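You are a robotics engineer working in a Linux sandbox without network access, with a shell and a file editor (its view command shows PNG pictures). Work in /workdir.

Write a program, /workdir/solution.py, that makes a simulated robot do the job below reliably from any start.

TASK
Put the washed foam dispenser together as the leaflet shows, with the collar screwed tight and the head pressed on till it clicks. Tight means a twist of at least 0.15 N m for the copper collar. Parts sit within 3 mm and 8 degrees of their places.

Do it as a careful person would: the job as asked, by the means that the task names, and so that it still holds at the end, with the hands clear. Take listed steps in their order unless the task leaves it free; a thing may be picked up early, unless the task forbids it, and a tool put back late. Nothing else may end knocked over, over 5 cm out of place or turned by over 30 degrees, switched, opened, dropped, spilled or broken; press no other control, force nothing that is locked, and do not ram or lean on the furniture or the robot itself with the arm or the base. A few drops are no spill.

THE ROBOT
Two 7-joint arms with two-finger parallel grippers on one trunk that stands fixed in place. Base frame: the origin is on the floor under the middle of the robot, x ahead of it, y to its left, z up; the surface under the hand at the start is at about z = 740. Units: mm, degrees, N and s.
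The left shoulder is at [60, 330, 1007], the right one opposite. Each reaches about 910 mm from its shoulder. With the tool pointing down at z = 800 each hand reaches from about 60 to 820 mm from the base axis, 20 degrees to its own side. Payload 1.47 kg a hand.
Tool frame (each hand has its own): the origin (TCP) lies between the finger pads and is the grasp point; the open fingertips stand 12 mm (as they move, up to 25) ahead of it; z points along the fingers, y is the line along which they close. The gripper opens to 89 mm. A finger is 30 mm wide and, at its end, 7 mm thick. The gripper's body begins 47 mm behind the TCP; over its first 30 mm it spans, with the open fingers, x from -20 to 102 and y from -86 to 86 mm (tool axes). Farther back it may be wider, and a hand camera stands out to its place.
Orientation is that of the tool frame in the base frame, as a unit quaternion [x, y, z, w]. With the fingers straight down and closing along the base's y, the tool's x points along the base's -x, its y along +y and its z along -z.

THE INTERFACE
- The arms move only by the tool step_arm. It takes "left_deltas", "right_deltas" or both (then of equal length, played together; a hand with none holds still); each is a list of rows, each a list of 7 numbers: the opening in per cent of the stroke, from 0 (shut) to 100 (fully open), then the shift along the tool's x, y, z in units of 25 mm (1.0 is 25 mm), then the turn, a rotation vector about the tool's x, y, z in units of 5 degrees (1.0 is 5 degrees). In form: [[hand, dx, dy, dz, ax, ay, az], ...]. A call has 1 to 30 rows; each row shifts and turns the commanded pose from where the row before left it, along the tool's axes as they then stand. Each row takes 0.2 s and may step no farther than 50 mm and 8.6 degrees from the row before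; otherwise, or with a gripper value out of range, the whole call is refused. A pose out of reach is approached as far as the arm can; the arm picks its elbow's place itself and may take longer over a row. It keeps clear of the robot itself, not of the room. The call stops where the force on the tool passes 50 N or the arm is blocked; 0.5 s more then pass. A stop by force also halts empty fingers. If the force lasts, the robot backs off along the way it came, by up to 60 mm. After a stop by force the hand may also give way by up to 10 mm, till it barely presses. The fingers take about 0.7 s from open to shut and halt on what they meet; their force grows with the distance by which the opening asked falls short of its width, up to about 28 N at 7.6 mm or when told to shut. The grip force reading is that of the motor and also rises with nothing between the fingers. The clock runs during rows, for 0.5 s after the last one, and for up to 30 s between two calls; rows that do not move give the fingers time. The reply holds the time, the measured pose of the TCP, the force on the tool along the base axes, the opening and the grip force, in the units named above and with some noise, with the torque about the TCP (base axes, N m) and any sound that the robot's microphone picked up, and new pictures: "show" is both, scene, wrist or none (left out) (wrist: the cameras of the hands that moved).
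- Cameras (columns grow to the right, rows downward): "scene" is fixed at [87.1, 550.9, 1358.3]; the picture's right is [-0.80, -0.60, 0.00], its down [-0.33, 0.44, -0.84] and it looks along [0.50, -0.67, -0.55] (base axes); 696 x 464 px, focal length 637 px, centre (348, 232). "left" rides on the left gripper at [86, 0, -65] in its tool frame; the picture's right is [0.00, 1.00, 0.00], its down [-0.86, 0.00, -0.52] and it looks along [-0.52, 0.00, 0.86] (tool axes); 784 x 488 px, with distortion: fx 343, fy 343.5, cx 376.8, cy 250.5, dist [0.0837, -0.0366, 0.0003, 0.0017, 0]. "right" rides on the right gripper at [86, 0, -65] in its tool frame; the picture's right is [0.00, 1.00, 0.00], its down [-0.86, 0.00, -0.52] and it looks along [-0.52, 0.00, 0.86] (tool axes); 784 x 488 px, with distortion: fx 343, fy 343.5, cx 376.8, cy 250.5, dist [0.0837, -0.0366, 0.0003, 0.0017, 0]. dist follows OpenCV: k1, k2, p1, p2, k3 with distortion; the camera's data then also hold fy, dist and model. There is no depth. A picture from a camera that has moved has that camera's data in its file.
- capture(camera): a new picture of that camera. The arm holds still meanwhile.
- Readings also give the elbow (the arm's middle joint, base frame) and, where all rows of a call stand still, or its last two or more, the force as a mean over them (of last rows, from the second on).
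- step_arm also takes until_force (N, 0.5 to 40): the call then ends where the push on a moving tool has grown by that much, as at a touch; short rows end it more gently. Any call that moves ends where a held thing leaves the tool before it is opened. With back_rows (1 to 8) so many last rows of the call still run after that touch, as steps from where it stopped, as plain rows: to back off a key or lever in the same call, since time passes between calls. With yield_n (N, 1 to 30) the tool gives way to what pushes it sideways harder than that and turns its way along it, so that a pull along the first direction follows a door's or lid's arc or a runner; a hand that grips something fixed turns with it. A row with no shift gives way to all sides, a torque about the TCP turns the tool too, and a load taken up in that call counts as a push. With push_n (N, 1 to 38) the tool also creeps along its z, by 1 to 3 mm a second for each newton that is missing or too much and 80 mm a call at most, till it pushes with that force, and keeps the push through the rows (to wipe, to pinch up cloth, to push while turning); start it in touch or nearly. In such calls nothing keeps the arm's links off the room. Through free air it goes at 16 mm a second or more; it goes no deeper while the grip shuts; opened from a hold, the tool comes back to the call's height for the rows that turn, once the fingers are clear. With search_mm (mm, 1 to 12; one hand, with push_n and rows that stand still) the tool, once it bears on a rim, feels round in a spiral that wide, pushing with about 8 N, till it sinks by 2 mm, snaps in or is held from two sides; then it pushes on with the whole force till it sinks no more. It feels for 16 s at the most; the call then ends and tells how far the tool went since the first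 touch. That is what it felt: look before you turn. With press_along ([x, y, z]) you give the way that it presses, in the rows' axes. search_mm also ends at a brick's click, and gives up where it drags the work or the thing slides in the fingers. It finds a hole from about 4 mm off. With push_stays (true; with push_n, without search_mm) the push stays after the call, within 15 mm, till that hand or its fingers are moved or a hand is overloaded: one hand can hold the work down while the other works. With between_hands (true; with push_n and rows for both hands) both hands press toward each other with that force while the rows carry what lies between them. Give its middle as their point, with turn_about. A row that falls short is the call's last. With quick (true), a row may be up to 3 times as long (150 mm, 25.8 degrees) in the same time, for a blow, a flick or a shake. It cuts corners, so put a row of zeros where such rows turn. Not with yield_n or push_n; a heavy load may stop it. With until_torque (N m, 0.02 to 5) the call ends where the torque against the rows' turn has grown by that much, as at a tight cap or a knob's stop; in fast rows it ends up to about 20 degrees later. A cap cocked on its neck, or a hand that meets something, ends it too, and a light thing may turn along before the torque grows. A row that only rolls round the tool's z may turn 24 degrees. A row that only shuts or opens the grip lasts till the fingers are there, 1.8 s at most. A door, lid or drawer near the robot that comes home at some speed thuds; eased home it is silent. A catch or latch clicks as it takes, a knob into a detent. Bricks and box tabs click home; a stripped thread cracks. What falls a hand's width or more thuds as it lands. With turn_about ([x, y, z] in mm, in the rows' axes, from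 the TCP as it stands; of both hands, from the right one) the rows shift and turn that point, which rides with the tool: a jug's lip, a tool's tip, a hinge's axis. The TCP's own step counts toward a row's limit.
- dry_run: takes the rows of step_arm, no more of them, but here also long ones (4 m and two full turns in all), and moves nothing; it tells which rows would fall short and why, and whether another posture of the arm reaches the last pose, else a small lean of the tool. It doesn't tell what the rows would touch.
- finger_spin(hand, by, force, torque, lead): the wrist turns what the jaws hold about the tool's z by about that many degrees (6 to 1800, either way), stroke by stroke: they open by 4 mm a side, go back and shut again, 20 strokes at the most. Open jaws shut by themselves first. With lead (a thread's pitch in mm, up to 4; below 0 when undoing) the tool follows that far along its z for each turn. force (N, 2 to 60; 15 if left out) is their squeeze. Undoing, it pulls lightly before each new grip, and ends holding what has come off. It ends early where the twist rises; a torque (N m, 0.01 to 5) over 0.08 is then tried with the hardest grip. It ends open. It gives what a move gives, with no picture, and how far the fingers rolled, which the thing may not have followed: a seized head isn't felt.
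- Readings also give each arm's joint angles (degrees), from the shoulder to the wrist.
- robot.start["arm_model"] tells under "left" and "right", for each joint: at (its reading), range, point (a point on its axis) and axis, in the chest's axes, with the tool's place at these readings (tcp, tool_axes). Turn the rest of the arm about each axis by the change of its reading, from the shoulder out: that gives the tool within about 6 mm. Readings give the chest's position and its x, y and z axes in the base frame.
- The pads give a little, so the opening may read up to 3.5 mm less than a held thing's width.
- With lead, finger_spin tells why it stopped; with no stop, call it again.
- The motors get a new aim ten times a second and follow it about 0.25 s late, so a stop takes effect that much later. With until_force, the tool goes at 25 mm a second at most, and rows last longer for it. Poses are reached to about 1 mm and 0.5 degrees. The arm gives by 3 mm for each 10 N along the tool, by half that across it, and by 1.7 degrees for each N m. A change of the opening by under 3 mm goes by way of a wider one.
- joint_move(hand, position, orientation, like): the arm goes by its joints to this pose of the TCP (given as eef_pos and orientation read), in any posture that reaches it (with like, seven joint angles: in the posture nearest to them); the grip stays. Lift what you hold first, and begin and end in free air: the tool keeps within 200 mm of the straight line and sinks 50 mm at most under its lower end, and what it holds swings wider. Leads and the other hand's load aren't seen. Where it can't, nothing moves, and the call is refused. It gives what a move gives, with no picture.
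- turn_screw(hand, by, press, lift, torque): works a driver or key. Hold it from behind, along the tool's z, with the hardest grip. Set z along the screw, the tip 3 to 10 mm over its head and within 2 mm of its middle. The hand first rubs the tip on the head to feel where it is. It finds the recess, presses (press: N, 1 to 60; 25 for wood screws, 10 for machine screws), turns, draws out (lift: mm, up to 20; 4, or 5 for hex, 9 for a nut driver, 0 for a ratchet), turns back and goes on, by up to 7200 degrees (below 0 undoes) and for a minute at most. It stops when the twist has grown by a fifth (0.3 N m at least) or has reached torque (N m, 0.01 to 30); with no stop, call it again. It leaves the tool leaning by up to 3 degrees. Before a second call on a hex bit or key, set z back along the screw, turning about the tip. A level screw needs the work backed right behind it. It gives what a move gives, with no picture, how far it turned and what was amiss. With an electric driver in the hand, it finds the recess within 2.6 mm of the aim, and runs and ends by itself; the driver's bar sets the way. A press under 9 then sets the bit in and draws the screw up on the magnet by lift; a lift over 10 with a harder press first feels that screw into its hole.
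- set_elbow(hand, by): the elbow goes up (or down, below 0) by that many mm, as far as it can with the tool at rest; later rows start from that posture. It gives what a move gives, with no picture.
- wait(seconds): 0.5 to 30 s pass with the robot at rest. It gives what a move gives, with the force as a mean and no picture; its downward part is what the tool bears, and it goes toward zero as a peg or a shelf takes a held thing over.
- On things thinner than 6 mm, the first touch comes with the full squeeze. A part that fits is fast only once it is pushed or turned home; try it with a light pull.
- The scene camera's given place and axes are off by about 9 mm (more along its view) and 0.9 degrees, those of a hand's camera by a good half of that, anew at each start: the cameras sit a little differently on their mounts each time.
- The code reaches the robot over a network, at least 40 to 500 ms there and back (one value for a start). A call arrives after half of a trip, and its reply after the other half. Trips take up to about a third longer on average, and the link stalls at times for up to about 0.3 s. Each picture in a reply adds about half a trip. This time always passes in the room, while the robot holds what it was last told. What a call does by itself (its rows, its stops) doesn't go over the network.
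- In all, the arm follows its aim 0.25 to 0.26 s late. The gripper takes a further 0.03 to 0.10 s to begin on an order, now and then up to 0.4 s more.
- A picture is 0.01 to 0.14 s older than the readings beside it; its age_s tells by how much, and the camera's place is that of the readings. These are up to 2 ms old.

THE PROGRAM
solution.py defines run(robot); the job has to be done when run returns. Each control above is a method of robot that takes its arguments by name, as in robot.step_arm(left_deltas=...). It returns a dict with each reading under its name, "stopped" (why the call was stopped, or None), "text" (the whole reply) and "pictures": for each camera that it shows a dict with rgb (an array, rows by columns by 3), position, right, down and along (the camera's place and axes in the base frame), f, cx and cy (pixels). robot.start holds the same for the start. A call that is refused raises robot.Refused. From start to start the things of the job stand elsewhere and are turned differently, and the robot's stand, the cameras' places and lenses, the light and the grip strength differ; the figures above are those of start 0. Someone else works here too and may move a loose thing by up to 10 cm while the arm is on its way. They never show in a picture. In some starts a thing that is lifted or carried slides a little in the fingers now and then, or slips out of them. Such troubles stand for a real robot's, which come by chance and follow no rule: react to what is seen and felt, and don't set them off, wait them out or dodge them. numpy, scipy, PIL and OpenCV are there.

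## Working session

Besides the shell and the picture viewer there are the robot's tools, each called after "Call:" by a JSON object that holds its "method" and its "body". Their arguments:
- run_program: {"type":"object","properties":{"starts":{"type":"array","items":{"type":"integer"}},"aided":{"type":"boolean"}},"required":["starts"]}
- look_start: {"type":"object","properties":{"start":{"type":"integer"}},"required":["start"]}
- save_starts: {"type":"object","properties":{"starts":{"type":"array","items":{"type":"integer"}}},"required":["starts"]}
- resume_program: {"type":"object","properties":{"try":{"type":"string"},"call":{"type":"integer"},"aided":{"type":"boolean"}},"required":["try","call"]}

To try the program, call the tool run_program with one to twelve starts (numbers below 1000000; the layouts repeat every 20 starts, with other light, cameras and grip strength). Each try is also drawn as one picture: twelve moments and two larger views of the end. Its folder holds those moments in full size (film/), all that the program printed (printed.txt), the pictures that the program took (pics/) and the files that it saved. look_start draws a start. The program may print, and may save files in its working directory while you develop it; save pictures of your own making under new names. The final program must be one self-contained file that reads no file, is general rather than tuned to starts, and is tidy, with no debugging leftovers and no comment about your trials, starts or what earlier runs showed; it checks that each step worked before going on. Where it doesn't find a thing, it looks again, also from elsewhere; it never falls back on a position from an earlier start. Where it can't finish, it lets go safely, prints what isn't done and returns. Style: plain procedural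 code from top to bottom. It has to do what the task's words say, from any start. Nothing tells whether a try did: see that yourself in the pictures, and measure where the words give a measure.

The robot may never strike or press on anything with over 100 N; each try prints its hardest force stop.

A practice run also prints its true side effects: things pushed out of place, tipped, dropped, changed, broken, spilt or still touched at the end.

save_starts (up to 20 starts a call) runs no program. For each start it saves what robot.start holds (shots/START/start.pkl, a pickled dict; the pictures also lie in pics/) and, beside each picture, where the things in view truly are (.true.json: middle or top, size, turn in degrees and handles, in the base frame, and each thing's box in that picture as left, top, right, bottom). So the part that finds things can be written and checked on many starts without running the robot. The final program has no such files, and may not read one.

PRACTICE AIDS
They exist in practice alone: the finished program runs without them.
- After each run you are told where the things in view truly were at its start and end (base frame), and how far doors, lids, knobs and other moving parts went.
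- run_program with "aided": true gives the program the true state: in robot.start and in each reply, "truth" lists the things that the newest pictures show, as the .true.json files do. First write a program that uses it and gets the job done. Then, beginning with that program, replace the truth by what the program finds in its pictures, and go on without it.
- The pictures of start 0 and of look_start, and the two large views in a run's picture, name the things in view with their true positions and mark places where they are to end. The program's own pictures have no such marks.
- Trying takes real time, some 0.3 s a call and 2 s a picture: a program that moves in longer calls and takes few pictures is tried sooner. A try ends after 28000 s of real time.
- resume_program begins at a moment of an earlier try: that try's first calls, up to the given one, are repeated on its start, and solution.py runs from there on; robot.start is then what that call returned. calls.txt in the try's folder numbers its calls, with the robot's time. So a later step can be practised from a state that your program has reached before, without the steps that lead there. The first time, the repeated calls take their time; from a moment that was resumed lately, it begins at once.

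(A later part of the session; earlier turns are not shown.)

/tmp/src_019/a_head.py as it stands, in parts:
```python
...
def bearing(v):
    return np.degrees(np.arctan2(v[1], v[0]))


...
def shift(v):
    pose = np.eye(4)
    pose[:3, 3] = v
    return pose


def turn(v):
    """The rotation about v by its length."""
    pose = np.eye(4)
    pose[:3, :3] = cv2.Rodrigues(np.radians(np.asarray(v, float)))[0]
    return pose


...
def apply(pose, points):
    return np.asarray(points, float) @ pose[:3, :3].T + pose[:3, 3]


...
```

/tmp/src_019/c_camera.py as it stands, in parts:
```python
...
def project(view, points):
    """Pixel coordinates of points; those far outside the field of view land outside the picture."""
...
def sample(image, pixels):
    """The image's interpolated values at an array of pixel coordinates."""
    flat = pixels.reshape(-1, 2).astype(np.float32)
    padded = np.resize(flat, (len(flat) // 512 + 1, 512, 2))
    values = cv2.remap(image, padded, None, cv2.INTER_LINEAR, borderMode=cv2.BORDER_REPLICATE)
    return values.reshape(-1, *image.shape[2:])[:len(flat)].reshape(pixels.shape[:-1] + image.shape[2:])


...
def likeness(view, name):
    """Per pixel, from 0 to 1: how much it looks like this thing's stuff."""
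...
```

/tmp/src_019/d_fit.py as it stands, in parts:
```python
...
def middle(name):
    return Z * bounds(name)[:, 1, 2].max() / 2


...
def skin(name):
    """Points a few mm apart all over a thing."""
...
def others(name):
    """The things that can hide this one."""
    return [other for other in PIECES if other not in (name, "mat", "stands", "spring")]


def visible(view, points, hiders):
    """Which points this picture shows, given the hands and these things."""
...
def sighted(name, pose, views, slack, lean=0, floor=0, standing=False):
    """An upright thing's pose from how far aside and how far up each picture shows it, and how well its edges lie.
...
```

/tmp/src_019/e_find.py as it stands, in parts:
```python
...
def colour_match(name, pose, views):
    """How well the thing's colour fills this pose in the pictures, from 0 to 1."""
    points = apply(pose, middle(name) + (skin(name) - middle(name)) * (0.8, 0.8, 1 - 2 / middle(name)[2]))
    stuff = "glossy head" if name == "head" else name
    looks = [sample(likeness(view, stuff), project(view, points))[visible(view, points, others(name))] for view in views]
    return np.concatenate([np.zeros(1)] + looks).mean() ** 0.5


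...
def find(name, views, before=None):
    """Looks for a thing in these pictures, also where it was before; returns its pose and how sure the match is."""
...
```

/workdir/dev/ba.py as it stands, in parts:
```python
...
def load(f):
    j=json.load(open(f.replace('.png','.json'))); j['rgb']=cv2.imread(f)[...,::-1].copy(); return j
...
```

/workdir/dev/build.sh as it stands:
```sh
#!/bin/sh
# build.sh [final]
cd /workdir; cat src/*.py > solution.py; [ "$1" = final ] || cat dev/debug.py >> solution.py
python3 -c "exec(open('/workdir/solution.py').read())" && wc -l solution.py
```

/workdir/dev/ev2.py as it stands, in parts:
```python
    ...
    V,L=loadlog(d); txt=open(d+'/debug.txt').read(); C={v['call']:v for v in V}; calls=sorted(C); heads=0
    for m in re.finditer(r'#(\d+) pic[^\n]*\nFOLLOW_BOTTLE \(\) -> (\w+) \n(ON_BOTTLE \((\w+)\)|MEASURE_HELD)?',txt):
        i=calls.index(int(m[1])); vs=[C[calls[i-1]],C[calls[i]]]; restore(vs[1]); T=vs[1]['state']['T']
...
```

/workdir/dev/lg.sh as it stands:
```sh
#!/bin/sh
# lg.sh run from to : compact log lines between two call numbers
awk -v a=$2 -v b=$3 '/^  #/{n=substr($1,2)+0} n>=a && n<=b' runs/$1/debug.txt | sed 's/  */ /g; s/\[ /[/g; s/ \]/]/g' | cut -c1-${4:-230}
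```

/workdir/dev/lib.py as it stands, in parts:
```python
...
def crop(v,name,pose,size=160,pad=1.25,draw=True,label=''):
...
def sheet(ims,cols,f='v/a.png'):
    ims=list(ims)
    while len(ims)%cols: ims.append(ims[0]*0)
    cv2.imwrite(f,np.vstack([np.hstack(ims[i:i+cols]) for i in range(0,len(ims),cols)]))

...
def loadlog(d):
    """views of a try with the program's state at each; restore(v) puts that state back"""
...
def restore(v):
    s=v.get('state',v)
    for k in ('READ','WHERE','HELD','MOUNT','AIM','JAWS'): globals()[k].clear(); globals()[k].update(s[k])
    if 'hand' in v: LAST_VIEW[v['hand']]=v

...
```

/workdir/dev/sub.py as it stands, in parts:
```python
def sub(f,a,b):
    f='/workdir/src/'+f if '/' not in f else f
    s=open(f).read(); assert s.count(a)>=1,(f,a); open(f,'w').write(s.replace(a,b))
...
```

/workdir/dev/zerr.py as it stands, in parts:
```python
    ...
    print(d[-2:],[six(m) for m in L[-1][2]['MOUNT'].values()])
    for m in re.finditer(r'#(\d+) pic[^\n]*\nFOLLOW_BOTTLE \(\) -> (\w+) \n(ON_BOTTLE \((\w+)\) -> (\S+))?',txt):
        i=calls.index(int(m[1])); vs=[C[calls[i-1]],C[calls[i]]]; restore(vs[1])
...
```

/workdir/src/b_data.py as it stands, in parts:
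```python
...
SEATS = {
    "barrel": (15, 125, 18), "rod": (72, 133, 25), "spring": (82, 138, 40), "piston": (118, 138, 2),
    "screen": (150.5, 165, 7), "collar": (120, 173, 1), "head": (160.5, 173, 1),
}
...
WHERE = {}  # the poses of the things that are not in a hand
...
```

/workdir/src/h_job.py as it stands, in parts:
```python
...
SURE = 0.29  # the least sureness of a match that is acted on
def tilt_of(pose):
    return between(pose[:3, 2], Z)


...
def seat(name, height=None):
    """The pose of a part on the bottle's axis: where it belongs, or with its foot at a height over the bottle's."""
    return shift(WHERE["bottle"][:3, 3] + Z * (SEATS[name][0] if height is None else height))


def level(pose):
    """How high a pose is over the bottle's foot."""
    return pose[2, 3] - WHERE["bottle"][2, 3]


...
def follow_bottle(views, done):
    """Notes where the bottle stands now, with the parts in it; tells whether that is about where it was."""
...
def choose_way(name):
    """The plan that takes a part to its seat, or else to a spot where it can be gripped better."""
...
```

```bash
cd /workdir && export OMP_NUM_THREADS=1 OPENBLAS_NUM_THREADS=1 && grep -o "head([^)]*)" runs/019_start69/debug.txt | head -3; grep -o "head([^)]*)" runs/015_start49/debug.txt | head -8; grep -o "head([^)]*)" runs/019_start60/debug.txt | head -14; cat > /tmp/t.py <<'E'
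exec(open('/workdir/dev/lib.py').read())
ims=[]
V,L=loadlog('runs/019_start69')
for v in V:
    if v['call'] in (248,275) or 253<v['call']<275:
        restore(v); ims.append(crop(v,'head',WHERE['head'],240,1.6,True,str(v['call'])))
sheet(ims,5)
E
python3 /tmp/t.py; cat src/e_find.py | head -120
```

```text
head(381,11,752,79,51)
head(376,14,754,92,59)
head(375,12,753,90,58)
head(381,11,752,79,51)
head(381,12,752,79,50)
head(381,12,807,79,50)
head(497,309,1003,0,-17)
head(496,382,951,1,-17)
head(495,382,951,1,-17)
head(496,382,951,1,-17)
head(495,382,938,1,-17)
head(599,-224,757,0,54)
head(617,-147,757,180,60)
head(617,-147,757,179,60)
head(617,-147,817,179,60)
head(496,-147,907,180,60)
head(380,-39,863,136,114)
head(406,23,959,78,-21)
head(417,61,809,78,-21)
head(417,61,765,78,-21)
head(413,59,765,79,0)
head(374,47,752,79,17)
head(374,46,752,80,18)
head(374,48,813,80,18)
head(453,67,1043,2,177)
# ------------------------------------------------------------------ finding things on the table


def core(name):
    """Points well inside a thing."""
    spots = grid((0.3, 0.7), (0.3, 0.7), (0.12, 0.5, 0.88))
    return np.concatenate([low + spots * (high - low) for low, high in bounds(name)])


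def ground(places):
    """The height of the table or the mat under places."""
    if "mat" not in WHERE:
        return TABLE
    return TABLE + 5 * np.all(abs(apply(inverse(WHERE["mat"]), places)[..., :2]) < (80, 130), axis=-1)


def hovering(name, pose):
    """How far a thing in this pose would be over the ground, or sunk into it."""
    corners = apply(pose, np.concatenate(PIECES[name]))
    return np.min(corners[:, 2] - ground(corners))


def resting(name, tilt, roll, yaw):
    """The pose of a thing that rests on the table with its middle over the origin."""
    pose = turn(Z * yaw) @ turn(Y * tilt) @ turn(Z * roll) @ shift(-middle(name))
    return shift(Z * (TABLE - apply(pose, np.concatenate(PIECES[name]))[:, 2].min())) @ pose


def open_table(view):
    """Per pixel: whether it shows the table's level, with neither a hand nor the leaflet in the way."""
    if "open" not in view["maps"]:
        rows, columns = view["rgb"].shape[:2]
        pixels = grid(np.arange(4, rows, 8), np.arange(4, columns, 8))[:, None, ::-1].copy()
        flat = cv2.undistortPoints(pixels, view["lens"], view["dist"])[:, 0]
        eye, rays = camera(view)[:3, 3], np.c_[flat, np.ones(len(flat))] @ camera(view)[:3, :3].T
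        points = eye + rays * (TABLE - eye[2]) / np.minimum(rays[:, 2:], -0.01)
        shown = visible(view, points, ["leaflet"]).reshape(len(range(4, rows, 8)), -1).astype(np.float32)
        view["maps"]["open"] = cv2.resize(cv2.erode(shown, None), (columns, rows))
    return view["maps"]["open"]


def agreement(name, points, views):
    """How much the pictures that show each point look like this thing there."""
    total, count = 0, 0.3
    for view in views:
        pixels = project(view, points)
        shown = sample(open_table(view), pixels) * in_picture(view, pixels)
        total, count = total + shown * sample(likeness(view, name), pixels), count + shown
    return total / np.maximum(count, min(2.3, len(views)))


def likely_spots(name, views):
    """The places of the table where the thing's colour stands out most."""
    size = {"mat": 70, "bottle": 20, "collar": 14, "barrel": 12, "head": 9, "piston": 7}.get(name, 3.5)
    cell = max(3, size / 4)
    xs, ys = np.arange(140, 800, cell), np.arange(-520, 560, cell)
    strength = np.zeros((len(xs), len(ys)))
    for height in {round(apply(resting(name, *rest, 0), middle(name))[2] / 6) * 6 + 2 for rest in RESTS[name]}:
        level = agreement(name, grid(xs, ys, [height]), views).reshape(strength.shape)
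        near, around = (ndimage.gaussian_filter(level, size / cell * k) for k in (0.6, 2))
        strength = np.maximum(strength, near - around)
    table = agreement("table", grid(xs, ys, [TABLE]), views).reshape(strength.shape)
    strength *= np.clip(4 * ndimage.gaussian_filter(table, 40 / cell) - 1.4, 0, 1)
    peaks = np.argwhere((strength == ndimage.maximum_filter(strength, 9)) & (strength > max(0.06, 0.4 * strength.max())))
    return [np.array([xs[i], ys[j], 0]) for i, j in sorted(peaks, key=lambda peak: -strength[tuple(peak)])]


def guesses(name, spot, views):
    """For each way of resting, the poses near a spot that the thing's colour fills best."""
    for tilt, roll in RESTS[name]:
        turns = name in ("mat", "head") or tilt % 180 > 0
        reach = {"mat": 84, "barrel": 42, "bottle": 9, "head": 9}.get(name, 15 if turns else 6)
        steps = np.linspace(-reach, reach, 15 if reach > 15 else 7)
        offsets = spot + grid(steps, steps, [0] if name in ("mat", "bottle") else [0, 5])
        options = []
        for yaw in range(0, 360, 10 if turns else 360):
            pose = resting(name, tilt, roll, yaw)
            points = core(name) * ((2.3, 2.3, 1) if name == "mat" else 1)
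            filled = agreement(name, apply(pose, points) + offsets[:, None], views).mean(1)
            options.append((filled.max(), shift(offsets[filled >= 0.98 * filled.max()].mean(0)) @ pose))
        filled, pose = max(options, key=lambda option: option[0])
        yield filled, pose
        if 80 < tilt < 100 and name in ("rod", "piston", "collar"):
            yield filled, about(apply(pose, middle(name)), turn(Z * 180)) @ pose


def colour_match(name, pose, views):
    """How well the thing's colour fills this pose in the pictures, from 0 to 1."""
    points = apply(pose, middle(name) + (skin(name) - middle(name)) * (0.8, 0.8, 1 - 2 / middle(name)[2]))
    stuff = "glossy head" if name == "head" else name
    looks = [sample(likeness(view, stuff), project(view, points))[visible(view, points, others(name))] for view in views]
    return np.concatenate([np.zeros(1)] + looks).mean() ** 0.5


def refine(name, pose, views, slack=1.0):
    """Fits a thing in all its freedoms; returns its pose, how sure the match is (0 to 1) and its weight."""
    spread = {"mat": (12, 12, 0, 0, 0, 6), "bottle": (8, 8, 1.5, 0, 0, 0), "head": (3, 3, 3, 6, 6, 10),
              "barrel": (3, 3, 5, 5, 5, 0)}.get(name, (3, 3, 3, 7, 7, 0))
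    pose, edges = fit(name, pose, views, np.array(spread) * slack)
    edges = edges * colour_match(name, pose, views)
    return pose, edges.mean(), np.sum(edges - 0.15) / (1 + (hovering(name, pose) / 8) ** 2)


def taken(spot, name):
    """Whether another thing is known to be at this spot of the table."""
    return any(length(apply(WHERE[other], skin(other))[:, :2] - spot[:2]).min() < 5
               for other in set(others(name)) & set(WHERE) - {"leaflet"})


def find(name, views, before=None):
    """Looks for a thing in these pictures, also where it was before; returns its pose and how sure the match is."""
    spots = [spot for spot in likely_spots(name, views) if name != "spring" or not taken(spot, name)]
    options = sorted((option for spot in spots[:4] for option in guesses(name, spot, views)), key=lambda o: -o[0])
    starts = [pose for filled, pose in options[:7] if filled > 0.5 * options[0][0]] + [before] * (before is not None)
    matches = [refine(name, pose, views) for pose in starts]
    matches = [match for match in matches if abs(hovering(name, match[0])) < 10]
    if not matches:
        return None, 0
    return refine(name, max(matches, key=lambda match: match[2])[0], views, 0.6)[:2]
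```

View /workdir/v/a.png

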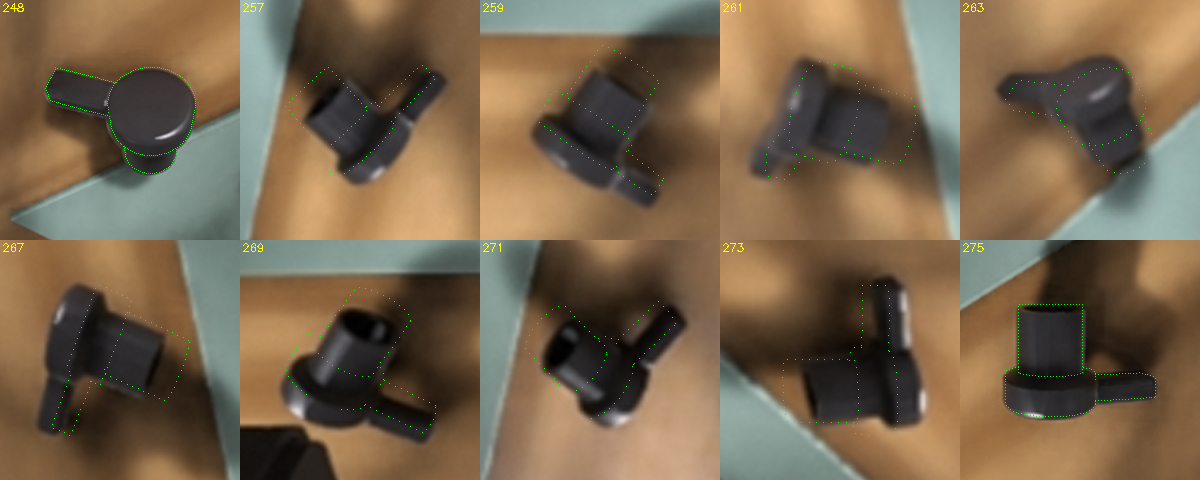

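```bash
cd /workdir && export OMP_NUM_THREADS=1 OPENBLAS_NUM_THREADS=1 && cat > /tmp/t.py <<'E'
exec(open('/workdir/dev/lib.py').read())
for d,calls in (('runs/019_start69',(248,275)),('runs/019_start60',range(340,410))):
    L=pickle.load(open(d+'/log.pkl','rb')); seen=[]
    for c,h,s in L:
        if c in calls and 'head' in s['WHERE'] and not any(np.allclose(s['WHERE']['head'],o,atol=1) for o in seen):
            restore(s); seen.append(WHERE['head']); w=choose_way('head')
            print(d,c,round(tilt_of(WHERE['head'])),w and (round(w['cost'],1),w['hand'],w['width'],w['gape'],w['direct'],w['grasp'][:3,3],w['grasp'][:3,2],w['grasp'][:3,1]))
E
python3 /tmp/t.py; grep -n "heard\|^[0-9]* " runs/019_start60/calls.txt | sed -n '398,406p' | cut -c1-200; dev/lg.sh 019_start60 398 423 170
```

```text
runs/019_start69 248 80 (np.float64(6.3), 'left', 21.8, 39.8, True, array([-6.19, 20.56,  5.  ]), array([ 0.29, -0.96, -0.  ]), array([0.96, 0.29, 0.  ]))
runs/019_start69 275 83 (np.float64(3.9), 'right', 21.8, 39.8, True, array([-6.88, 19.26,  4.32]), array([ 0.28, -0.77, -0.57]), array([0.94, 0.34, 0.  ]))
runs/019_start60 340 0 (np.float64(0.1), 'right', 30.5, 48.5, True, array([-0.  ,  0.  , 44.64]), array([ 0., -0., -1.]), array([ 0.13, -0.99,  0.  ]))
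runs/019_start60 366 179 (np.float64(13.2), 'right', 21.8, 39.8, False, array([-6.62, 17.18, -1.58]), array([ 0.21, -0.54,  0.82]), array([-0.93, -0.36,  0.  ]))
runs/019_start60 383 79 (np.float64(2.0), 'right', 30.5, 48.5, True, array([13.96, -2.19, 40.19]), array([-0.57,  0.09, -0.82]), array([-0.16, -0.99,  0.  ]))
runs/019_start60 403 79 (np.float64(2.3), 'left', 21.8, 39.8, True, array([ -5.49, -19.7 ,   4.32]), array([ 0.22,  0.79, -0.57]), array([ 0.96, -0.27,  0.  ]))
398:398 831.5 s joint_move
399:399 831.6 s capture
400:400 842.7 s joint_move
401:401 845.4 s joint_move
402:402 847.2 s joint_move
403:403 847.3 s capture
404:404 849.7 s step_arm
405:405 852.9 s step_arm
406:406 854.3 s step_arm
 #398 t832 swing_between<survey r [350.1 -250.2 1040.1] F [-0.6 0.1 0.6] T -0.02 -0.01 w 88.9 
 #399 pic r 
FOLLOW_BOTTLE () -> True 
FIND (head <[411.7 74.5 752.1] z[28.1 -48.7 10.9]>) -> (<[379.7 66.2 750.8] z[13.7 -54.5 11.3]> 0.65) 
PLAN (head None) -> {cost:4.72 hand:left grasp:<[-5.5 -19.7 4.3] z[12.6 45.2 -32.9]> width:21.80 gape:39.80} 
 #400 t843 swing_between<park r [239.7 -520.4 1059.7] F [0.9 1.1 -0.3] T 0.03 -0.03 w 88.9 
 #401 t845 swing_between<pick_up l [405.3 172.6 866.7] F [0.1 0.3 0.3] T -0.03 -0.02 w 88.7 
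 #402 t847 swing_between<pick_up l [380.1 66.9 827.1] F [-0.2 0.4 0.] T 0.03 0.0 w 88.7 
 #403 pic l 
SLID (head) -> (<[379.1 67.9 750.8] z[13.7 -54.5 11.3]> 0.53) 
 #404 t850 set_jaws<pick_up l [380.1 66.7 827.2] F [0.1 -0.4 0.] T -0.04 -0.01 w 40.1 
 #405 t853 pick_up<transfer l [379.6 66.2 770.8] F [-0.6 0. 0.2] T 0.02 0.01 w 40.1 
 #406 t854 set_jaws<pick_up l [379.6 66.2 770.8] F [-0.4 -0.2 0.] T 0.0 -0.01 w 23.0 | head(374,46,752,80,18)
 #407 t856 lift<pick_up l [380. 67.8 831.] F [0.8 -1. -0.6] T -0.02 0.02 w 23.0 | head(374,48,813,80,18)
PICK_UP (head False) -> True 
 #408 t862 swing_between<carry l [437.3 49.4 1029.4] F [0. -0.2 -0.7] T 0.01 0.02 w 23.0 | head(453,67,1043,2,177)
 #409 t863 swing_between<carry l [557. 50.4 938.7] F [0.3 -0.1 -0.7] T 0.02 0.01 w 23.0 | head(573,68,952,2,177)
 #410 pic l 
 #411 t868 swing_between<look_at r [648.7 -116.4 1151.8] F [0.3 -0.2 -0.4] T 0.01 0.01 w 88.9 | head(573,67,953,2,177)
 #412 t870 swing_between<look_at r [639.9 -48.2 1091.6] F [0.3 0.1 0.3] T 0.01 0.01 w 88.9 | head(573,68,953,2,177)
 #413 pic r 
FOLLOW_BOTTLE () -> True 
MEASURE_HELD (left) -> None <[9.1 0.1 16.3] z[46.9 0. -32.9]> at <[562.2 67.7 937.4] z[-0. -0. 57.3]>
 #414 t872 insert<transfer l [557.7 52. 923.4] F [0.3 0.4 -1.3] T -0.01 0.03 w 23.0 | head(574,70,937,2,177)
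 #415 pic l 
 #416 pic r head(573,70,937,2,177)
FOLLOW_BOTTLE () -> True 
MEASURE_HELD (left) -> None <[9.7 0.2 16.2] z[46.9 0. -32.9]> at <[563.1 69.7 921.6] z[-0. 0. 57.3]>
 #417 t874 insert<transfer l [557.7 51.9 923.3] F [-0.2 0.3 0.4] T -0.04 0.01 w 23.0 | head(574,70,937,2,177)
 #418 t878 lift<lower l [558.3 52.4 904.] F [0.2 -0.6 4.9] T -0.03 -0.01 w 23.0 | spring(563,69,840,1) piston(563,70,881,1) screen(563,70,902,4) head(574,70,918,2,177)
LOWER (left 21.80) -> True 
INSERT (left 21.80) -> True 
 #419 t879 set_jaws<let_go l [558.3 52.4 904.] F [0.1 0. -0.6] T -0.03 0.0 w 32.7 | spring(563,69,840,0) piston(563,69,881,0) screen(563,69,902,4) head(574,69,918,1,177)
 #420 t881 lift<let_go l [557.3 51.5 946.8] F [0.4 0.1 -0.3] T 0.0 0.02 w 32.7 | screen(563,69,902,5) head(576,72,939,21,-171)
 #421 t882 set_jaws<let_go l [557.4 51.5 946.8] F [-0.3 0.1 -0.7] T -0.02 -0.01 w 57.9 heard: thud | head(200,71,598,22,-53)
 #422 pic l head(170,63,434,119,-133)
 #423 pic r head(136,46,164,159,162)
FOLLOW_BOTTLE () -> True 
ON_BOTTLE (head) -> None 
```

```bash
cd /workdir && cat src/c_camera.py src/d_fit.py; sed -n '120,140p' src/e_find.py
```

```text
# ------------------------------------------------------------------ cameras


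def make_view(hand, picture):
    """A hand camera's picture, with its pose and the hands' poses at that moment."""
    given = shift(picture["position"])
    given[:3, :3] = Rotation.from_matrix(np.array([picture[k] for k in ("right", "down", "along")]).T).as_matrix()
    lens = np.array([[picture["f"], 0, picture["cx"]], [0, picture.get("fy", picture["f"]), picture["cy"]], [0, 0, 1]])
    return {"hand": hand, "given": given, "lens": lens, "dist": np.array(picture.get("dist", np.zeros(5)), float),
            "rgb": np.ascontiguousarray(picture["rgb"], np.uint8), "maps": {},
            "hands": {h: (tool(h), opening(h)) for h in HANDS},
            "held": {name: AIM[h] @ within for h, (name, within) in HELD.items()}}


def camera(view):
    return view["given"] @ MOUNT[view["hand"]]


def project(view, points):
    """Pixel coordinates of points; those far outside the field of view land outside the picture."""
    pose = camera(view)
    local = (np.asarray(points, float) - pose[:3, 3]) @ pose[:3, :3]
    depth = np.maximum(local[..., 2], 1.0)
    x, y = np.clip(local[..., 0] / depth, -1.25, 1.25), np.clip(local[..., 1] / depth, -0.9, 0.9)
    k1, k2, p1, p2, k3 = view["dist"]
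    r2 = x * x + y * y
    gain = 1 + r2 * (k1 + r2 * (k2 + r2 * k3))
    u = x * gain + 2 * p1 * x * y + p2 * (r2 + 2 * x * x)
    v = y * gain + 2 * p2 * x * y + p1 * (r2 + 2 * y * y)
    lens = view["lens"]
    return np.stack([u * lens[0, 0] + lens[0, 2], v * lens[1, 1] + lens[1, 2]], -1)


def in_picture(view, pixels, border=4):
    rows, columns = view["rgb"].shape[:2]
    return np.all((pixels > border) & (pixels < [columns - 1 - border, rows - 1 - border]), axis=-1)


def sample(image, pixels):
    """The image's interpolated values at an array of pixel coordinates."""
    flat = pixels.reshape(-1, 2).astype(np.float32)
    padded = np.resize(flat, (len(flat) // 512 + 1, 512, 2))
    values = cv2.remap(image, padded, None, cv2.INTER_LINEAR, borderMode=cv2.BORDER_REPLICATE)
    return values.reshape(-1, *image.shape[2:])[:len(flat)].reshape(pixels.shape[:-1] + image.shape[2:])


def tones(view):
    """Per pixel: lightness against the table around it, redness, yellowness and fine contrast."""
    if "tones" not in view["maps"]:
        level = np.log(cv2.GaussianBlur(view["rgb"].astype(np.float32), None, 0.7) + 8)
        light, colour = level.mean(2), -np.diff(level, axis=2)
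        wood = np.all(colour > (0.12, 0.2), axis=2)
        if wood.mean() > 0.05:
            colour += np.float32((0.33, 0.4)) - np.median(colour[wood], axis=0)
        fine = np.minimum(abs(light - cv2.medianBlur(light, 5)), 0.15)
        fine = cv2.GaussianBlur(fine, None, 2)
        ground = np.float32((colour[..., 1] > 0.25) | (colour[..., 0] < 0)) + 0.02
        around = cv2.blur(light * ground, (121, 121)) / cv2.blur(ground, (121, 121))
        view["maps"]["tones"] = np.dstack([light - around, colour, fine])
    return view["maps"]["tones"]


def likeness(view, name):
    """Per pixel, from 0 to 1: how much it looks like this thing's stuff."""
    if view["maps"].get("stuff") != name:
        light, red, yellow, fine = np.moveaxis(tones(view), 2, 0)
        margins = {
            "table": (np.maximum(yellow - 0.2, -red),),
            "leaflet": (red - 0.02, 0.22 - red, 0.22 - yellow),
            "mat": (-red, red + 0.2, yellow + 0.02, 0.22 - yellow),
            "bottle": (red - 0.12, 0.275 - red, yellow - 0.15, yellow - red + 0.02),
            "barrel": (red - 0.02, 0.18 - red, 0.18 - yellow, light / 5),
            "rod": (-0.08 - red, -0.08 - yellow),
            "piston": (yellow - red - 0.35, red - 0.1),
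            "screen": (yellow - red - 0.35, 0.05 - red),
            "collar": (red - 0.6 * yellow - 0.18, red - 0.25),
            "head": (red - 0.01, 0.22 - red, 0.17 - yellow, (-0.1 - light) / 5),
            "glossy head": (red - 0.01, 0.25 - red, 0.23 - yellow),
            "spring": (red - 0.01, 0.27 - red, 0.27 - yellow, fine - 0.042),
        }[name]
        view["maps"].update(stuff=name, likeness=np.clip(0.5 + np.min(margins, axis=0) / 0.04, 0, 1))
    return view["maps"]["likeness"]


def keypoints(view):
    """Directions (in the camera's frame) and descriptors of the picture's distinct spots."""
    if "spots" not in view:
        grey = np.log(cv2.cvtColor(view["rgb"], cv2.COLOR_RGB2GRAY) + np.float32(25))
        even = np.clip(128 + 120 * (grey - cv2.GaussianBlur(grey, None, 30)), 0, 255).astype(np.uint8)
        spots, marks = cv2.SIFT_create(1500, contrastThreshold=0.025, enable_precise_upscale=True).detectAndCompute(even, None)
        pixels = np.array([spot.pt for spot in spots]).reshape(-1, 1, 2)
        flat = cv2.undistortPointsIter(pixels, view["lens"], view["dist"], None, None, (3, 20, 1e-6))[:, 0]
        view["spots"] = unit(np.c_[flat, np.ones(len(flat))]), np.sqrt(marks / marks.sum(1, keepdims=True))
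    return view["spots"]


def crossings(pairs):
    """Where matched rays meet, by how many pixels they miss, and the angle between them."""
    found = []
    for first, second, rays_a, rays_b in pairs:
        pose_a, pose_b = camera(first), camera(second)
        a, b, base = rays_a @ pose_a[:3, :3].T, rays_b @ pose_b[:3, :3].T, pose_b[:3, 3] - pose_a[:3, 3]
        normal = np.cross(a, b)
        sine2 = dot(normal, normal) + 1e-12
        far_a, far_b = dot(np.cross(base, b), normal) / sine2, dot(np.cross(base, a), normal) / sine2
        miss = unit(normal) @ base / np.hypot(far_a, far_b) * first["lens"][0, 0]
        angle = between(a, b) * (np.minimum(far_a, far_b) > 120)
        found.append(np.c_[pose_a[:3, 3] + a * far_a[:, None], miss, angle])
    found = np.concatenate(found)
    return found[:, :3], found[:, 3], found[:, 4]


def calibrate(views):
    """Finds how both cameras sit on their mounts; returns the points of the room seen on the way."""
    pairs = []
    for first, second in itertools.combinations(views, 2):
        (rays_a, marks_a), (rays_b, marks_b) = keypoints(first), keypoints(second)
        matches = [(m.queryIdx, m.trainIdx) for m, n in cv2.BFMatcher().knnMatch(marks_a, marks_b, k=2)
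                   if m.distance < 0.8 * n.distance]
        if matches and length(first["given"][:3, 3] - second["given"][:3, 3]) > 30:
            i, j = np.array(matches).T
            points, miss, angle = crossings([(first, second, rays_a[i], rays_b[j])])
            keep = (abs(miss) < 15) & (angle > 5) & (points[:, 2] > -100)
            pairs.append((first, second, rays_a[i[keep]], rays_b[j[keep]]))

    def misses(errors):
        for hand, error in zip(HANDS, errors.reshape(2, 6)):
            MOUNT[hand] = shift(error[:3] * 3) @ turn(error[3:] * 0.4)
        return np.r_[crossings(pairs)[1], 0.2 * errors]

    errors = np.zeros(12)
    for loss, scale in (("soft_l1", 0.5), ("cauchy", 0.3)):
        errors = least_squares(misses, errors, loss=loss, f_scale=scale, xtol=1e-3, max_nfev=25).x
    misses(errors)
    points, miss, angle = crossings(pairs)
    return points[(abs(miss) < 0.6) & (angle > 10)]


# ------------------------------------------------------------------ fitting a thing's shape to pictures

STEP = 0.5  # pixels between the samples across an edge
STEPS = np.arange(-30, 30.1, STEP)


@functools.cache
def bounds(name):
    return np.array([(piece.min(0), piece.max(0)) for piece in PIECES[name]])


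def middle(name):
    return Z * bounds(name)[:, 1, 2].max() / 2


@functools.cache
def skin(name):
    """Points a few mm apart all over a thing."""
    spacing = {"leaflet": 10, "mat": 4, "bottle": 5}.get(name, 3)
    points = []
    for piece, (low, high) in zip(PIECES[name], bounds(name)):
        steps = [np.linspace(a, b, int((b - a) / spacing) + 2) for a, b in zip(low, high)]
        if len(piece) == 8:
            points.append(grid(*steps))
        else:
            radii = np.interp(steps[2], piece[:, 2], length(piece[:, :2]))
            points += [ring(radius, height, int(6.3 * radius / spacing) + 4) for radius, height in zip(radii, steps[2])]
    return np.concatenate(points)


def behind(eye, points, pose, boxes):
    """Which points are hidden from the eye by any of these boxes."""
    back = inverse(pose)
    start = apply(back, eye)
    rays = apply(back, points) - start + 1e-9
    hits = (boxes - start) / rays[:, None, None]
    enter, leave = hits.min(2).max(2), hits.max(2).min(2)
    return np.any((enter < leave) & (enter > 0.02) & (enter < 1), axis=1)


def covered(eye, points, name, pose):
    """Which points a thing hides from the eye; its round pieces count as eight-sided."""
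    hidden = np.zeros(len(points), bool)
    for piece, box in zip(PIECES[name], bounds(name)):
        turns = (0,) if len(piece) == 8 else (0, 45)
        hidden |= np.all([behind(eye, points, pose @ turn(Z * angle), box[None]) for angle in turns], axis=0)
    return hidden


def others(name):
    """The things that can hide this one."""
    return [other for other in PIECES if other not in (name, "mat", "stands", "spring")]


def visible(view, points, hiders):
    """Which points this picture shows, given the hands and these things."""
    eye = camera(view)[:3, 3]
    shown = in_picture(view, project(view, points))
    for pose, width in view["hands"].values():
        shown &= ~behind(eye, points, pose, hand_boxes(width) + [[-1.2], [1.2]])
    for other, pose in {**view["held"], **WHERE}.items():
        if other in hiders:
            shown &= ~covered(eye, points, other, pose)
    return shown


def outline(name, pose, view):
    """Points along a thing's edges in this picture, and their outward normals there."""
    eye = apply(inverse(pose), camera(view)[:3, 3])
    rims = [ring(radius, height) for radius, height, way in RIMS[name] if (eye[2] - height) * way > 0.3 * length(eye)]
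    points, normals, hulls = [], [], []
    for piece in PIECES[name] + rims:
        pixels = project(view, apply(pose, piece))
        order = cv2.convexHull(pixels.astype(np.float32), returnPoints=False)[:, 0]
        order = np.r_[order, order[0]]
        sides = np.diff(pixels[order], axis=0)
        outward = unit(sides[:, ::-1] * (1, -1))
        run = np.r_[0, np.cumsum(length(sides))]
        stops = np.arange(0.5, run[-1], max(2.0, run[-1] / 150))
        points.append(np.stack([np.interp(stops, run, piece[order, k]) for k in range(3)], 1))
        normals.append(outward[np.searchsorted(run, stops) - 1])
        hulls.append((outward, dot(outward, pixels[order[:-1]])))
    points, normals = np.concatenate(points), np.concatenate(normals)
    placed = apply(pose, points)
    pixels, keep = project(view, placed), visible(view, placed, others(name))
    for (low, high), (outward, offset) in zip(bounds(name), hulls):
        nearer = np.where(eye[2] > points[:, 2], high[2] > points[:, 2] + 0.5, low[2] < points[:, 2] - 0.5)
        keep &= ~(nearer & np.all(pixels @ outward.T - offset < -0.7, axis=1))
    return placed[keep], normals[keep]


def edge_profiles(view, name, pixels, normals):
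    """How much of this thing's edge there is at each of the STEPS along each normal, from 0 to 1."""
    if "soft" not in view["maps"]:
        view["maps"]["soft"] = cv2.GaussianBlur(view["rgb"].astype(np.float32), None, 0.6)
    line = pixels[:, None] + normals[:, None] * STEPS[:, None]
    along = normals[:, None, ::-1] * (1, -1)
    colour = sum(sample(view["maps"]["soft"], line + side * along) for side in (-1.2, 0, 1.2)) / 3
    change = np.gradient(colour, STEP, axis=1)
    level = ndimage.uniform_filter1d(colour, 13, axis=1) + 20
    change /= level
    strength = length(2.5 * change - 1.5 * change.mean(2, keepdims=True))
    edge = strength ** 2 / (ndimage.maximum_filter1d(strength, 9, axis=1) ** 2 + 0.05 ** 2)
    ending = -7.5 * ndimage.gaussian_filter1d(sample(likeness(view, name), line), 3, axis=1, order=1)
    return 0.7 * edge + 0.3 * ending


def fit_together(poses, views, spread, frame, floor=0):
    """The common move that lays some things' edges on those of the pictures, and how well each bit then lies.

    spread says how far off they may be along and about the frame's axes. Edges under floor are left out.
    """
    random, moved, move = np.random.default_rng(1), np.zeros(6), np.eye(4)
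    for scale in (1, 0.4, 0.15):
        axes, centre, tables, levers = frame[:3, :3], (move @ frame)[:3, 3], [], []
        for view, (name, pose) in itertools.product(views, poses.items()):
            points, normals = outline(name, move @ pose, view)
            points, normals = points[points[:, 2] > floor], normals[points[:, 2] > floor]
            if len(points) > 5:
                nudged = [points + axis * 0.1 for axis in axes.T]
                nudged += [points + np.cross(axis, points - centre) * np.radians(0.1) for axis in axes.T]
                levers.append(dot(project(view, nudged) - project(view, points), normals) * 10)
                tables.append(edge_profiles(view, name, project(view, points), normals))
        if not tables:
            return move, np.zeros(1)
        table, lever = np.concatenate(tables), np.concatenate(levers, 1) * np.c_[list(spread)] / STEP
        mean, scatter, doubt = np.zeros(6), np.eye(6) * scale, 0.002 + 1 / len(table)
        for _ in range(8):
            tries = mean + random.standard_normal((300, 6)) @ scatter
            slide = tries @ lever
            blurred = ndimage.gaussian_filter1d(table, np.clip(0.2 * slide.std(0).mean(), 0.5, 4), axis=1)
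            column = np.clip(np.rint(slide).astype(int) + len(STEPS) // 2, 0, len(STEPS) - 1)
            scores = blurred[np.arange(len(table)), column]
            best = np.argsort(doubt * dot(tries + moved, tries + moved) - scores.mean(1))[:24]
            mean, scatter = tries[best].mean(0), np.linalg.cholesky(np.cov(tries[best].T) * 1.3 + 1e-8 * np.eye(6)).T
        step, moved = mean * spread, moved + mean
        move = shift(axes @ step[:3]) @ about(centre, turn(axes @ step[3:])) @ move
    return move, scores[best[0]]


def fit(name, pose, views, spread, axes=None):
    """Fits one thing, with the spread along its own axes or those of another frame."""
    frame = (pose if axes is None else axes).copy()
    frame[:3, 3] = apply(pose, middle(name))
    move, edges = fit_together({name: pose}, views, spread, frame)
    return move @ pose, edges


def sighted(name, pose, views, slack, lean=0, floor=0, standing=False):
    """An upright thing's pose from how far aside and how far up each picture shows it, and how well its edges lie.

    Each picture is fitted by itself, so a camera's error is the same for all things that are near each other.
    How far up it shows tells its height, or its distance where it is known to be standing on the table.
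    """
    sides, ups, offsets, edges = [], [], [], []
    for view in views:
        toward = camera(view)[:3, 3] - apply(pose, middle(name) * (1 + (floor > 0)))
        frame = shift(pose[:3, 3]) @ turn(Z * bearing(toward)) @ turn(Y * (between(toward, Z) - 90))
        move, scores = fit_together({name: pose}, [view], (0, slack, slack, lean, 0, 0), frame, floor)
        weight = min(1, len(scores) / 30)
        sides.append(frame[:3, 1] * weight)
        ups.append(frame[:3, 2] * weight * (0.7 if standing else 0.03))
        offsets.append((move @ pose - pose)[:3, 2:])
        edges.append(scores)
    ways = np.r_[sides, ups, np.diag((0.1, 0.1, 10 if standing else 0.004))]
    seen = np.einsum("ij,ijk->ik", ways, np.r_[offsets, offsets, np.zeros((3, 3, 2))])
    tip, step = np.linalg.lstsq(ways, seen, rcond=None)[0].T
    return shift(step) @ about(pose[:3, 3], swing(Z, Z + tip)) @ pose, np.concatenate(edges)




def find_leaflet(points, views):
    """Lays the leaflet's sloping face through the points that were seen above the table."""
    points = points[(points[:, 2] > TABLE + 15) & (points[:, 2] < TABLE + 280) & (points[:, 0] > 300)]
    if len(points) < 30:
        return
    corners = points[np.random.default_rng(1).integers(len(points), size=(300, 3))]
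    normals = unit(np.cross(corners[:, 1] - corners[:, 0], corners[:, 2] - corners[:, 0]))
    close = (abs(dot(points - corners[:, :1], normals[:, None])) < 3) & (length(normals) > 0.5)[:, None]
    points = points[close[np.argmax(close.sum(1))]]
    normal = np.linalg.svd(points - points.mean(0), full_matrices=False)[2][2]
    level = unit(np.cross(Z, normal))
    pose = shift(points.mean(0))
    pose[:3, :3] = np.array([normal, level, np.cross(normal, level)]).T
    low, high = np.percentile(apply(inverse(pose), points)[:, 1], (0.5, 99.5))
    foot = (TABLE - pose[2, 3]) / pose[2, 2]
    matches = [fit("leaflet", pose @ shift([0, side, foot]), views, (1, 12, 3, 0, 0, 0)) for side in (low + 193, high - 193)]
    WHERE["leaflet"] = max(matches, key=lambda match: match[1].sum())[0]
```

```bash
cd /workdir && export OMP_NUM_THREADS=1 OPENBLAS_NUM_THREADS=1 && cat > /tmp/t.py <<'E'
exec(open('/workdir/dev/lib.py').read())
ims=[]
V,L=loadlog('runs/019_start60')
vs=[v for v in V if v['call'] in (39,40)]
restore(vs[-1]); name='barrel'
heading=np.eye(4); del WHERE['barrel']
for height in (0,5,10):
    pose, edges = sighted(name, shift(Z * height) @ seat(name) @ heading, vs, 1.5, 0, WHERE["bottle"][2, 3] + 100)
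    print(height,level(pose),edges.mean(),len(edges),colour_match(name,pose,vs))
for v in vs: ims.append(crop(v,'barrel',seat('barrel'),400,1.3,True,str(v['call'])))
sheet(ims,2)
E
python3 /tmp/t.py
```

```text
0 14.888710458415403 0.54436684 229 0.4117680733110904
5 19.192065591012806 0.41106573 316 0.42078236653110435
10 25.330290121406392 0.25084347 324 0.31292028375295183
```

View /workdir/v/a.png

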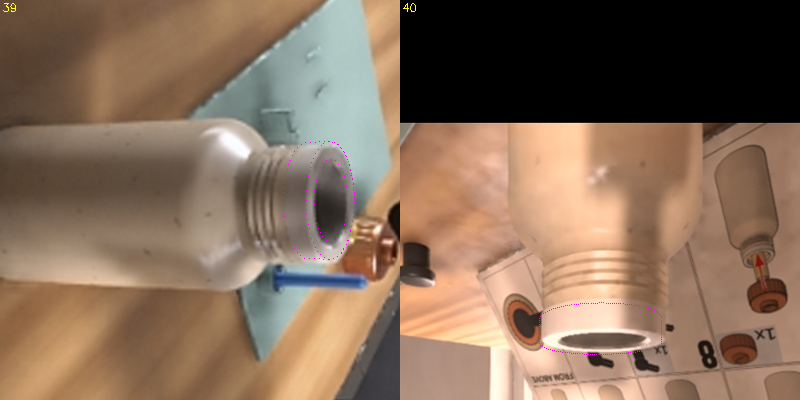

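```bash
cd /workdir && export OMP_NUM_THREADS=1 OPENBLAS_NUM_THREADS=1 && cat > /tmp/t.py <<'E'
exec(open('/workdir/dev/lib.py').read())
import re
def cm(name,pose,views,stuff):
    points = apply(pose, middle(name) + (skin(name) - middle(name)) * (0.8, 0.8, 1 - 2 / middle(name)[2]))
    looks = [sample(likeness(view, stuff), project(view, points))[visible(view, points, others(name))] for view in views]
    return np.concatenate([np.zeros(1)] + looks).mean() ** 0.5
R={}
for d in sorted(glob.glob('runs/01[569]_*')):
    if not os.path.exists(d+'/log.pkl'): continue
    ev=[];pics=[]
    for l in open(d+'/debug.txt'):
        m=re.match(r'  #(\d+) pic',l)
        if m: pics.append(int(m[1]))
        m=re.match(r'ON_BOTTLE \((\w+)\) -> (\S+)',l)
        if m and m[1]!='spring': ev.append((m[1],pics[-2:],m[2]))
    V,L=loadlog(d)
    for name,p,res in ev:
        vs=[v for v in V if v['call'] in p]; restore(vs[-1])
        t=vs[-1]['state']['T']
        if abs(t[name][0]-t['bottle'][0])+abs(t[name][1]-t['bottle'][1])>25: continue
        heading=turn(Z*bearing(WHERE.setdefault(name,seat(name))[:3,0]))
        b=WHERE['bottle']
        for slack in (6,4,2): b,e=sighted('bottle',b,vs,slack,standing=True)
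        R.setdefault('bottle',[]).append((e.mean()*colour_match('bottle',b,vs),e.mean(),0,d[-2:]+name[:2]))
        follow_bottle(vs,list(SEATS)[:list(SEATS).index(name)]); del WHERE[name]
        best=[]
        for h in ((0,-5,-10) if name=='collar' else (0,)):
            pose,edges=sighted(name,shift(Z*h)@seat(name)@heading,vs,1.5,3*(name=='head'),WHERE['bottle'][2,3]+100)
            best.append((edges.mean()*colour_match(name,pose,vs),edges.mean(),cm(name,pose,vs,'glossy head'),d[-2:]))
        R.setdefault(name,[]).append(max(best))
for n,r in R.items():
    r.sort(); print(n,len(r),'median %.2f'%r[len(r)//2][0],*['%.2f(e%.2f g%.2f %s)'%x for x in r[:6]])
E
time python3 /tmp/t.py
```

```text
bottle 229 median 0.60 0.36(e0.52 g0.00 49co) 0.37(e0.43 g0.00 40ba) 0.38(e0.56 g0.00 49co) 0.38(e0.46 g0.00 49ba) 0.40(e0.45 g0.00 55ba) 0.40(e0.45 g0.00 71ba)
barrel 32 median 0.49 0.22(e0.53 g0.77 60) 0.30(e0.56 g0.91 40) 0.38(e0.40 g1.00 71) 0.39(e0.61 g0.88 48) 0.42(e0.59 g0.93 49) 0.42(e0.64 g1.00 46)
rod 32 median 0.84 0.56(e0.72 g0.44 41) 0.74(e0.81 g0.14 69) 0.75(e0.80 g0.01 61) 0.75(e0.77 g0.00 55) 0.76(e0.83 g0.11 64) 0.76(e0.78 g0.00 45)
piston 30 median 0.60 0.51(e0.53 g0.00 69) 0.53(e0.55 g0.00 46) 0.54(e0.56 g0.00 40) 0.54(e0.56 g0.03 65) 0.54(e0.56 g0.00 44) 0.55(e0.56 g0.00 53)
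screen 29 median 0.46 0.36(e0.43 g0.45 61) 0.37(e0.44 g0.48 62) 0.41(e0.48 g0.43 42) 0.42(e0.48 g0.45 59) 0.42(e0.50 g0.48 56) 0.43(e0.49 g0.42 47)
collar 56 median 0.56 0.46(e0.52 g0.33 67) 0.48(e0.54 g0.28 57) 0.49(e0.56 g0.37 50) 0.49(e0.51 g0.09 49) 0.49(e0.58 g0.48 67) 0.50(e0.55 g0.31 47)
head 50 median 0.50 0.22(e0.26 g0.84 49) 0.23(e0.25 g0.93 45) 0.27(e0.29 g0.93 45) 0.28(e0.28 g0.98 48) 0.30(e0.31 g0.96 40) 0.30(e0.31 g0.99 48)
real	4m14.470s
user	4m8.816s
sys	0m3.091s
```

```bash
cd /workdir && export OMP_NUM_THREADS=1 OPENBLAS_NUM_THREADS=1 && python3 - <<'E'
exec(open('/workdir/dev/sub.py').read())
sub('c_camera.py','"glossy head": (red','"grey": (red')
sub('e_find.py','stuff = "glossy head" if name == "head" else name','stuff = "grey" if name in ("barrel", "head") else name')
E
cat > /tmp/t.py <<'E'
exec(open('/workdir/dev/lib.py').read())
import re
# negative control 1: barrel not yet in the bottle (first two views of carry)
out=[]
for d in sorted(glob.glob('runs/01[69]_*')):
    pics=[]
    for l in open(d+'/debug.txt'):
        m=re.match(r'  #(\d+) pic',l)
        if m: pics.append(int(m[1]))
        if l.startswith('FOLLOW_BOTTLE () -> True'): break
    V,L=loadlog(d); vs=[v for v in V if v['call'] in pics[-2:]]; restore(vs[-1]); follow_bottle(vs,[]); name='barrel'; WHERE.pop(name,0); matches=[]
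    for height in range(0,56,5):
        pose, edges = sighted(name, shift(Z * height) @ seat(name), vs, 1.5, 0, WHERE["bottle"][2, 3] + 100)
        matches.append((pose, edges * colour_match(name, pose, vs)))
    pose, edges = max(matches, key=lambda match: np.sum(match[1] - SURE))
    out.append('%.2f@%d/%.2f'%(edges.mean(),level(pose)-15,matches[0][1].mean()))
    # negative control 2: surveys after the barrel is in
    pics=[];sv=[];inn=False
    for l in open(d+'/debug.txt'):
        m=re.match(r'  #(\d+) pic',l)
        if m: pics.append(int(m[1]))
        if l.startswith('INSERT') and 'True' in l: inn=True
        if inn and l.startswith('FIND (head'): sv.append(pics[-8:])
    for p in sv[:1]:
        vs=[v for v in V if v['call'] in p]; restore(vs[-1]); WHERE.pop('barrel',0); out.append('F%.2f'%find('barrel',vs)[1])
print(*out)
E
time python3 /tmp/t.py
```

```text
0.10@0/0.10 F0.02 0.13@-2/0.13 F0.07 0.14@-1/0.14 F0.21 0.11@0/0.11 0.09@0/0.09 0.20@-3/0.20 F0.22 0.17@0/0.17 0.11@-2/0.11 0.18@3/0.18 0.08@-1/0.08 F0.12 0.12@0/0.12 F0.05 0.17@-2/0.17 F0.17 0.16@53/0.14 F0.20 0.13@0/0.13 F0.18 0.12@-1/0.12 F0.13 0.12@2/0.12 0.16@0/0.16 0.15@-2/0.15 0.17@1/0.17 F0.23 0.13@9/0.15
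real	2m14.994s
user	2m9.196s
sys	0m4.796s
```

```bash
cd /workdir && dev/build.sh && cp -r src /tmp/src_020
```

```text
1686 solution.py
```

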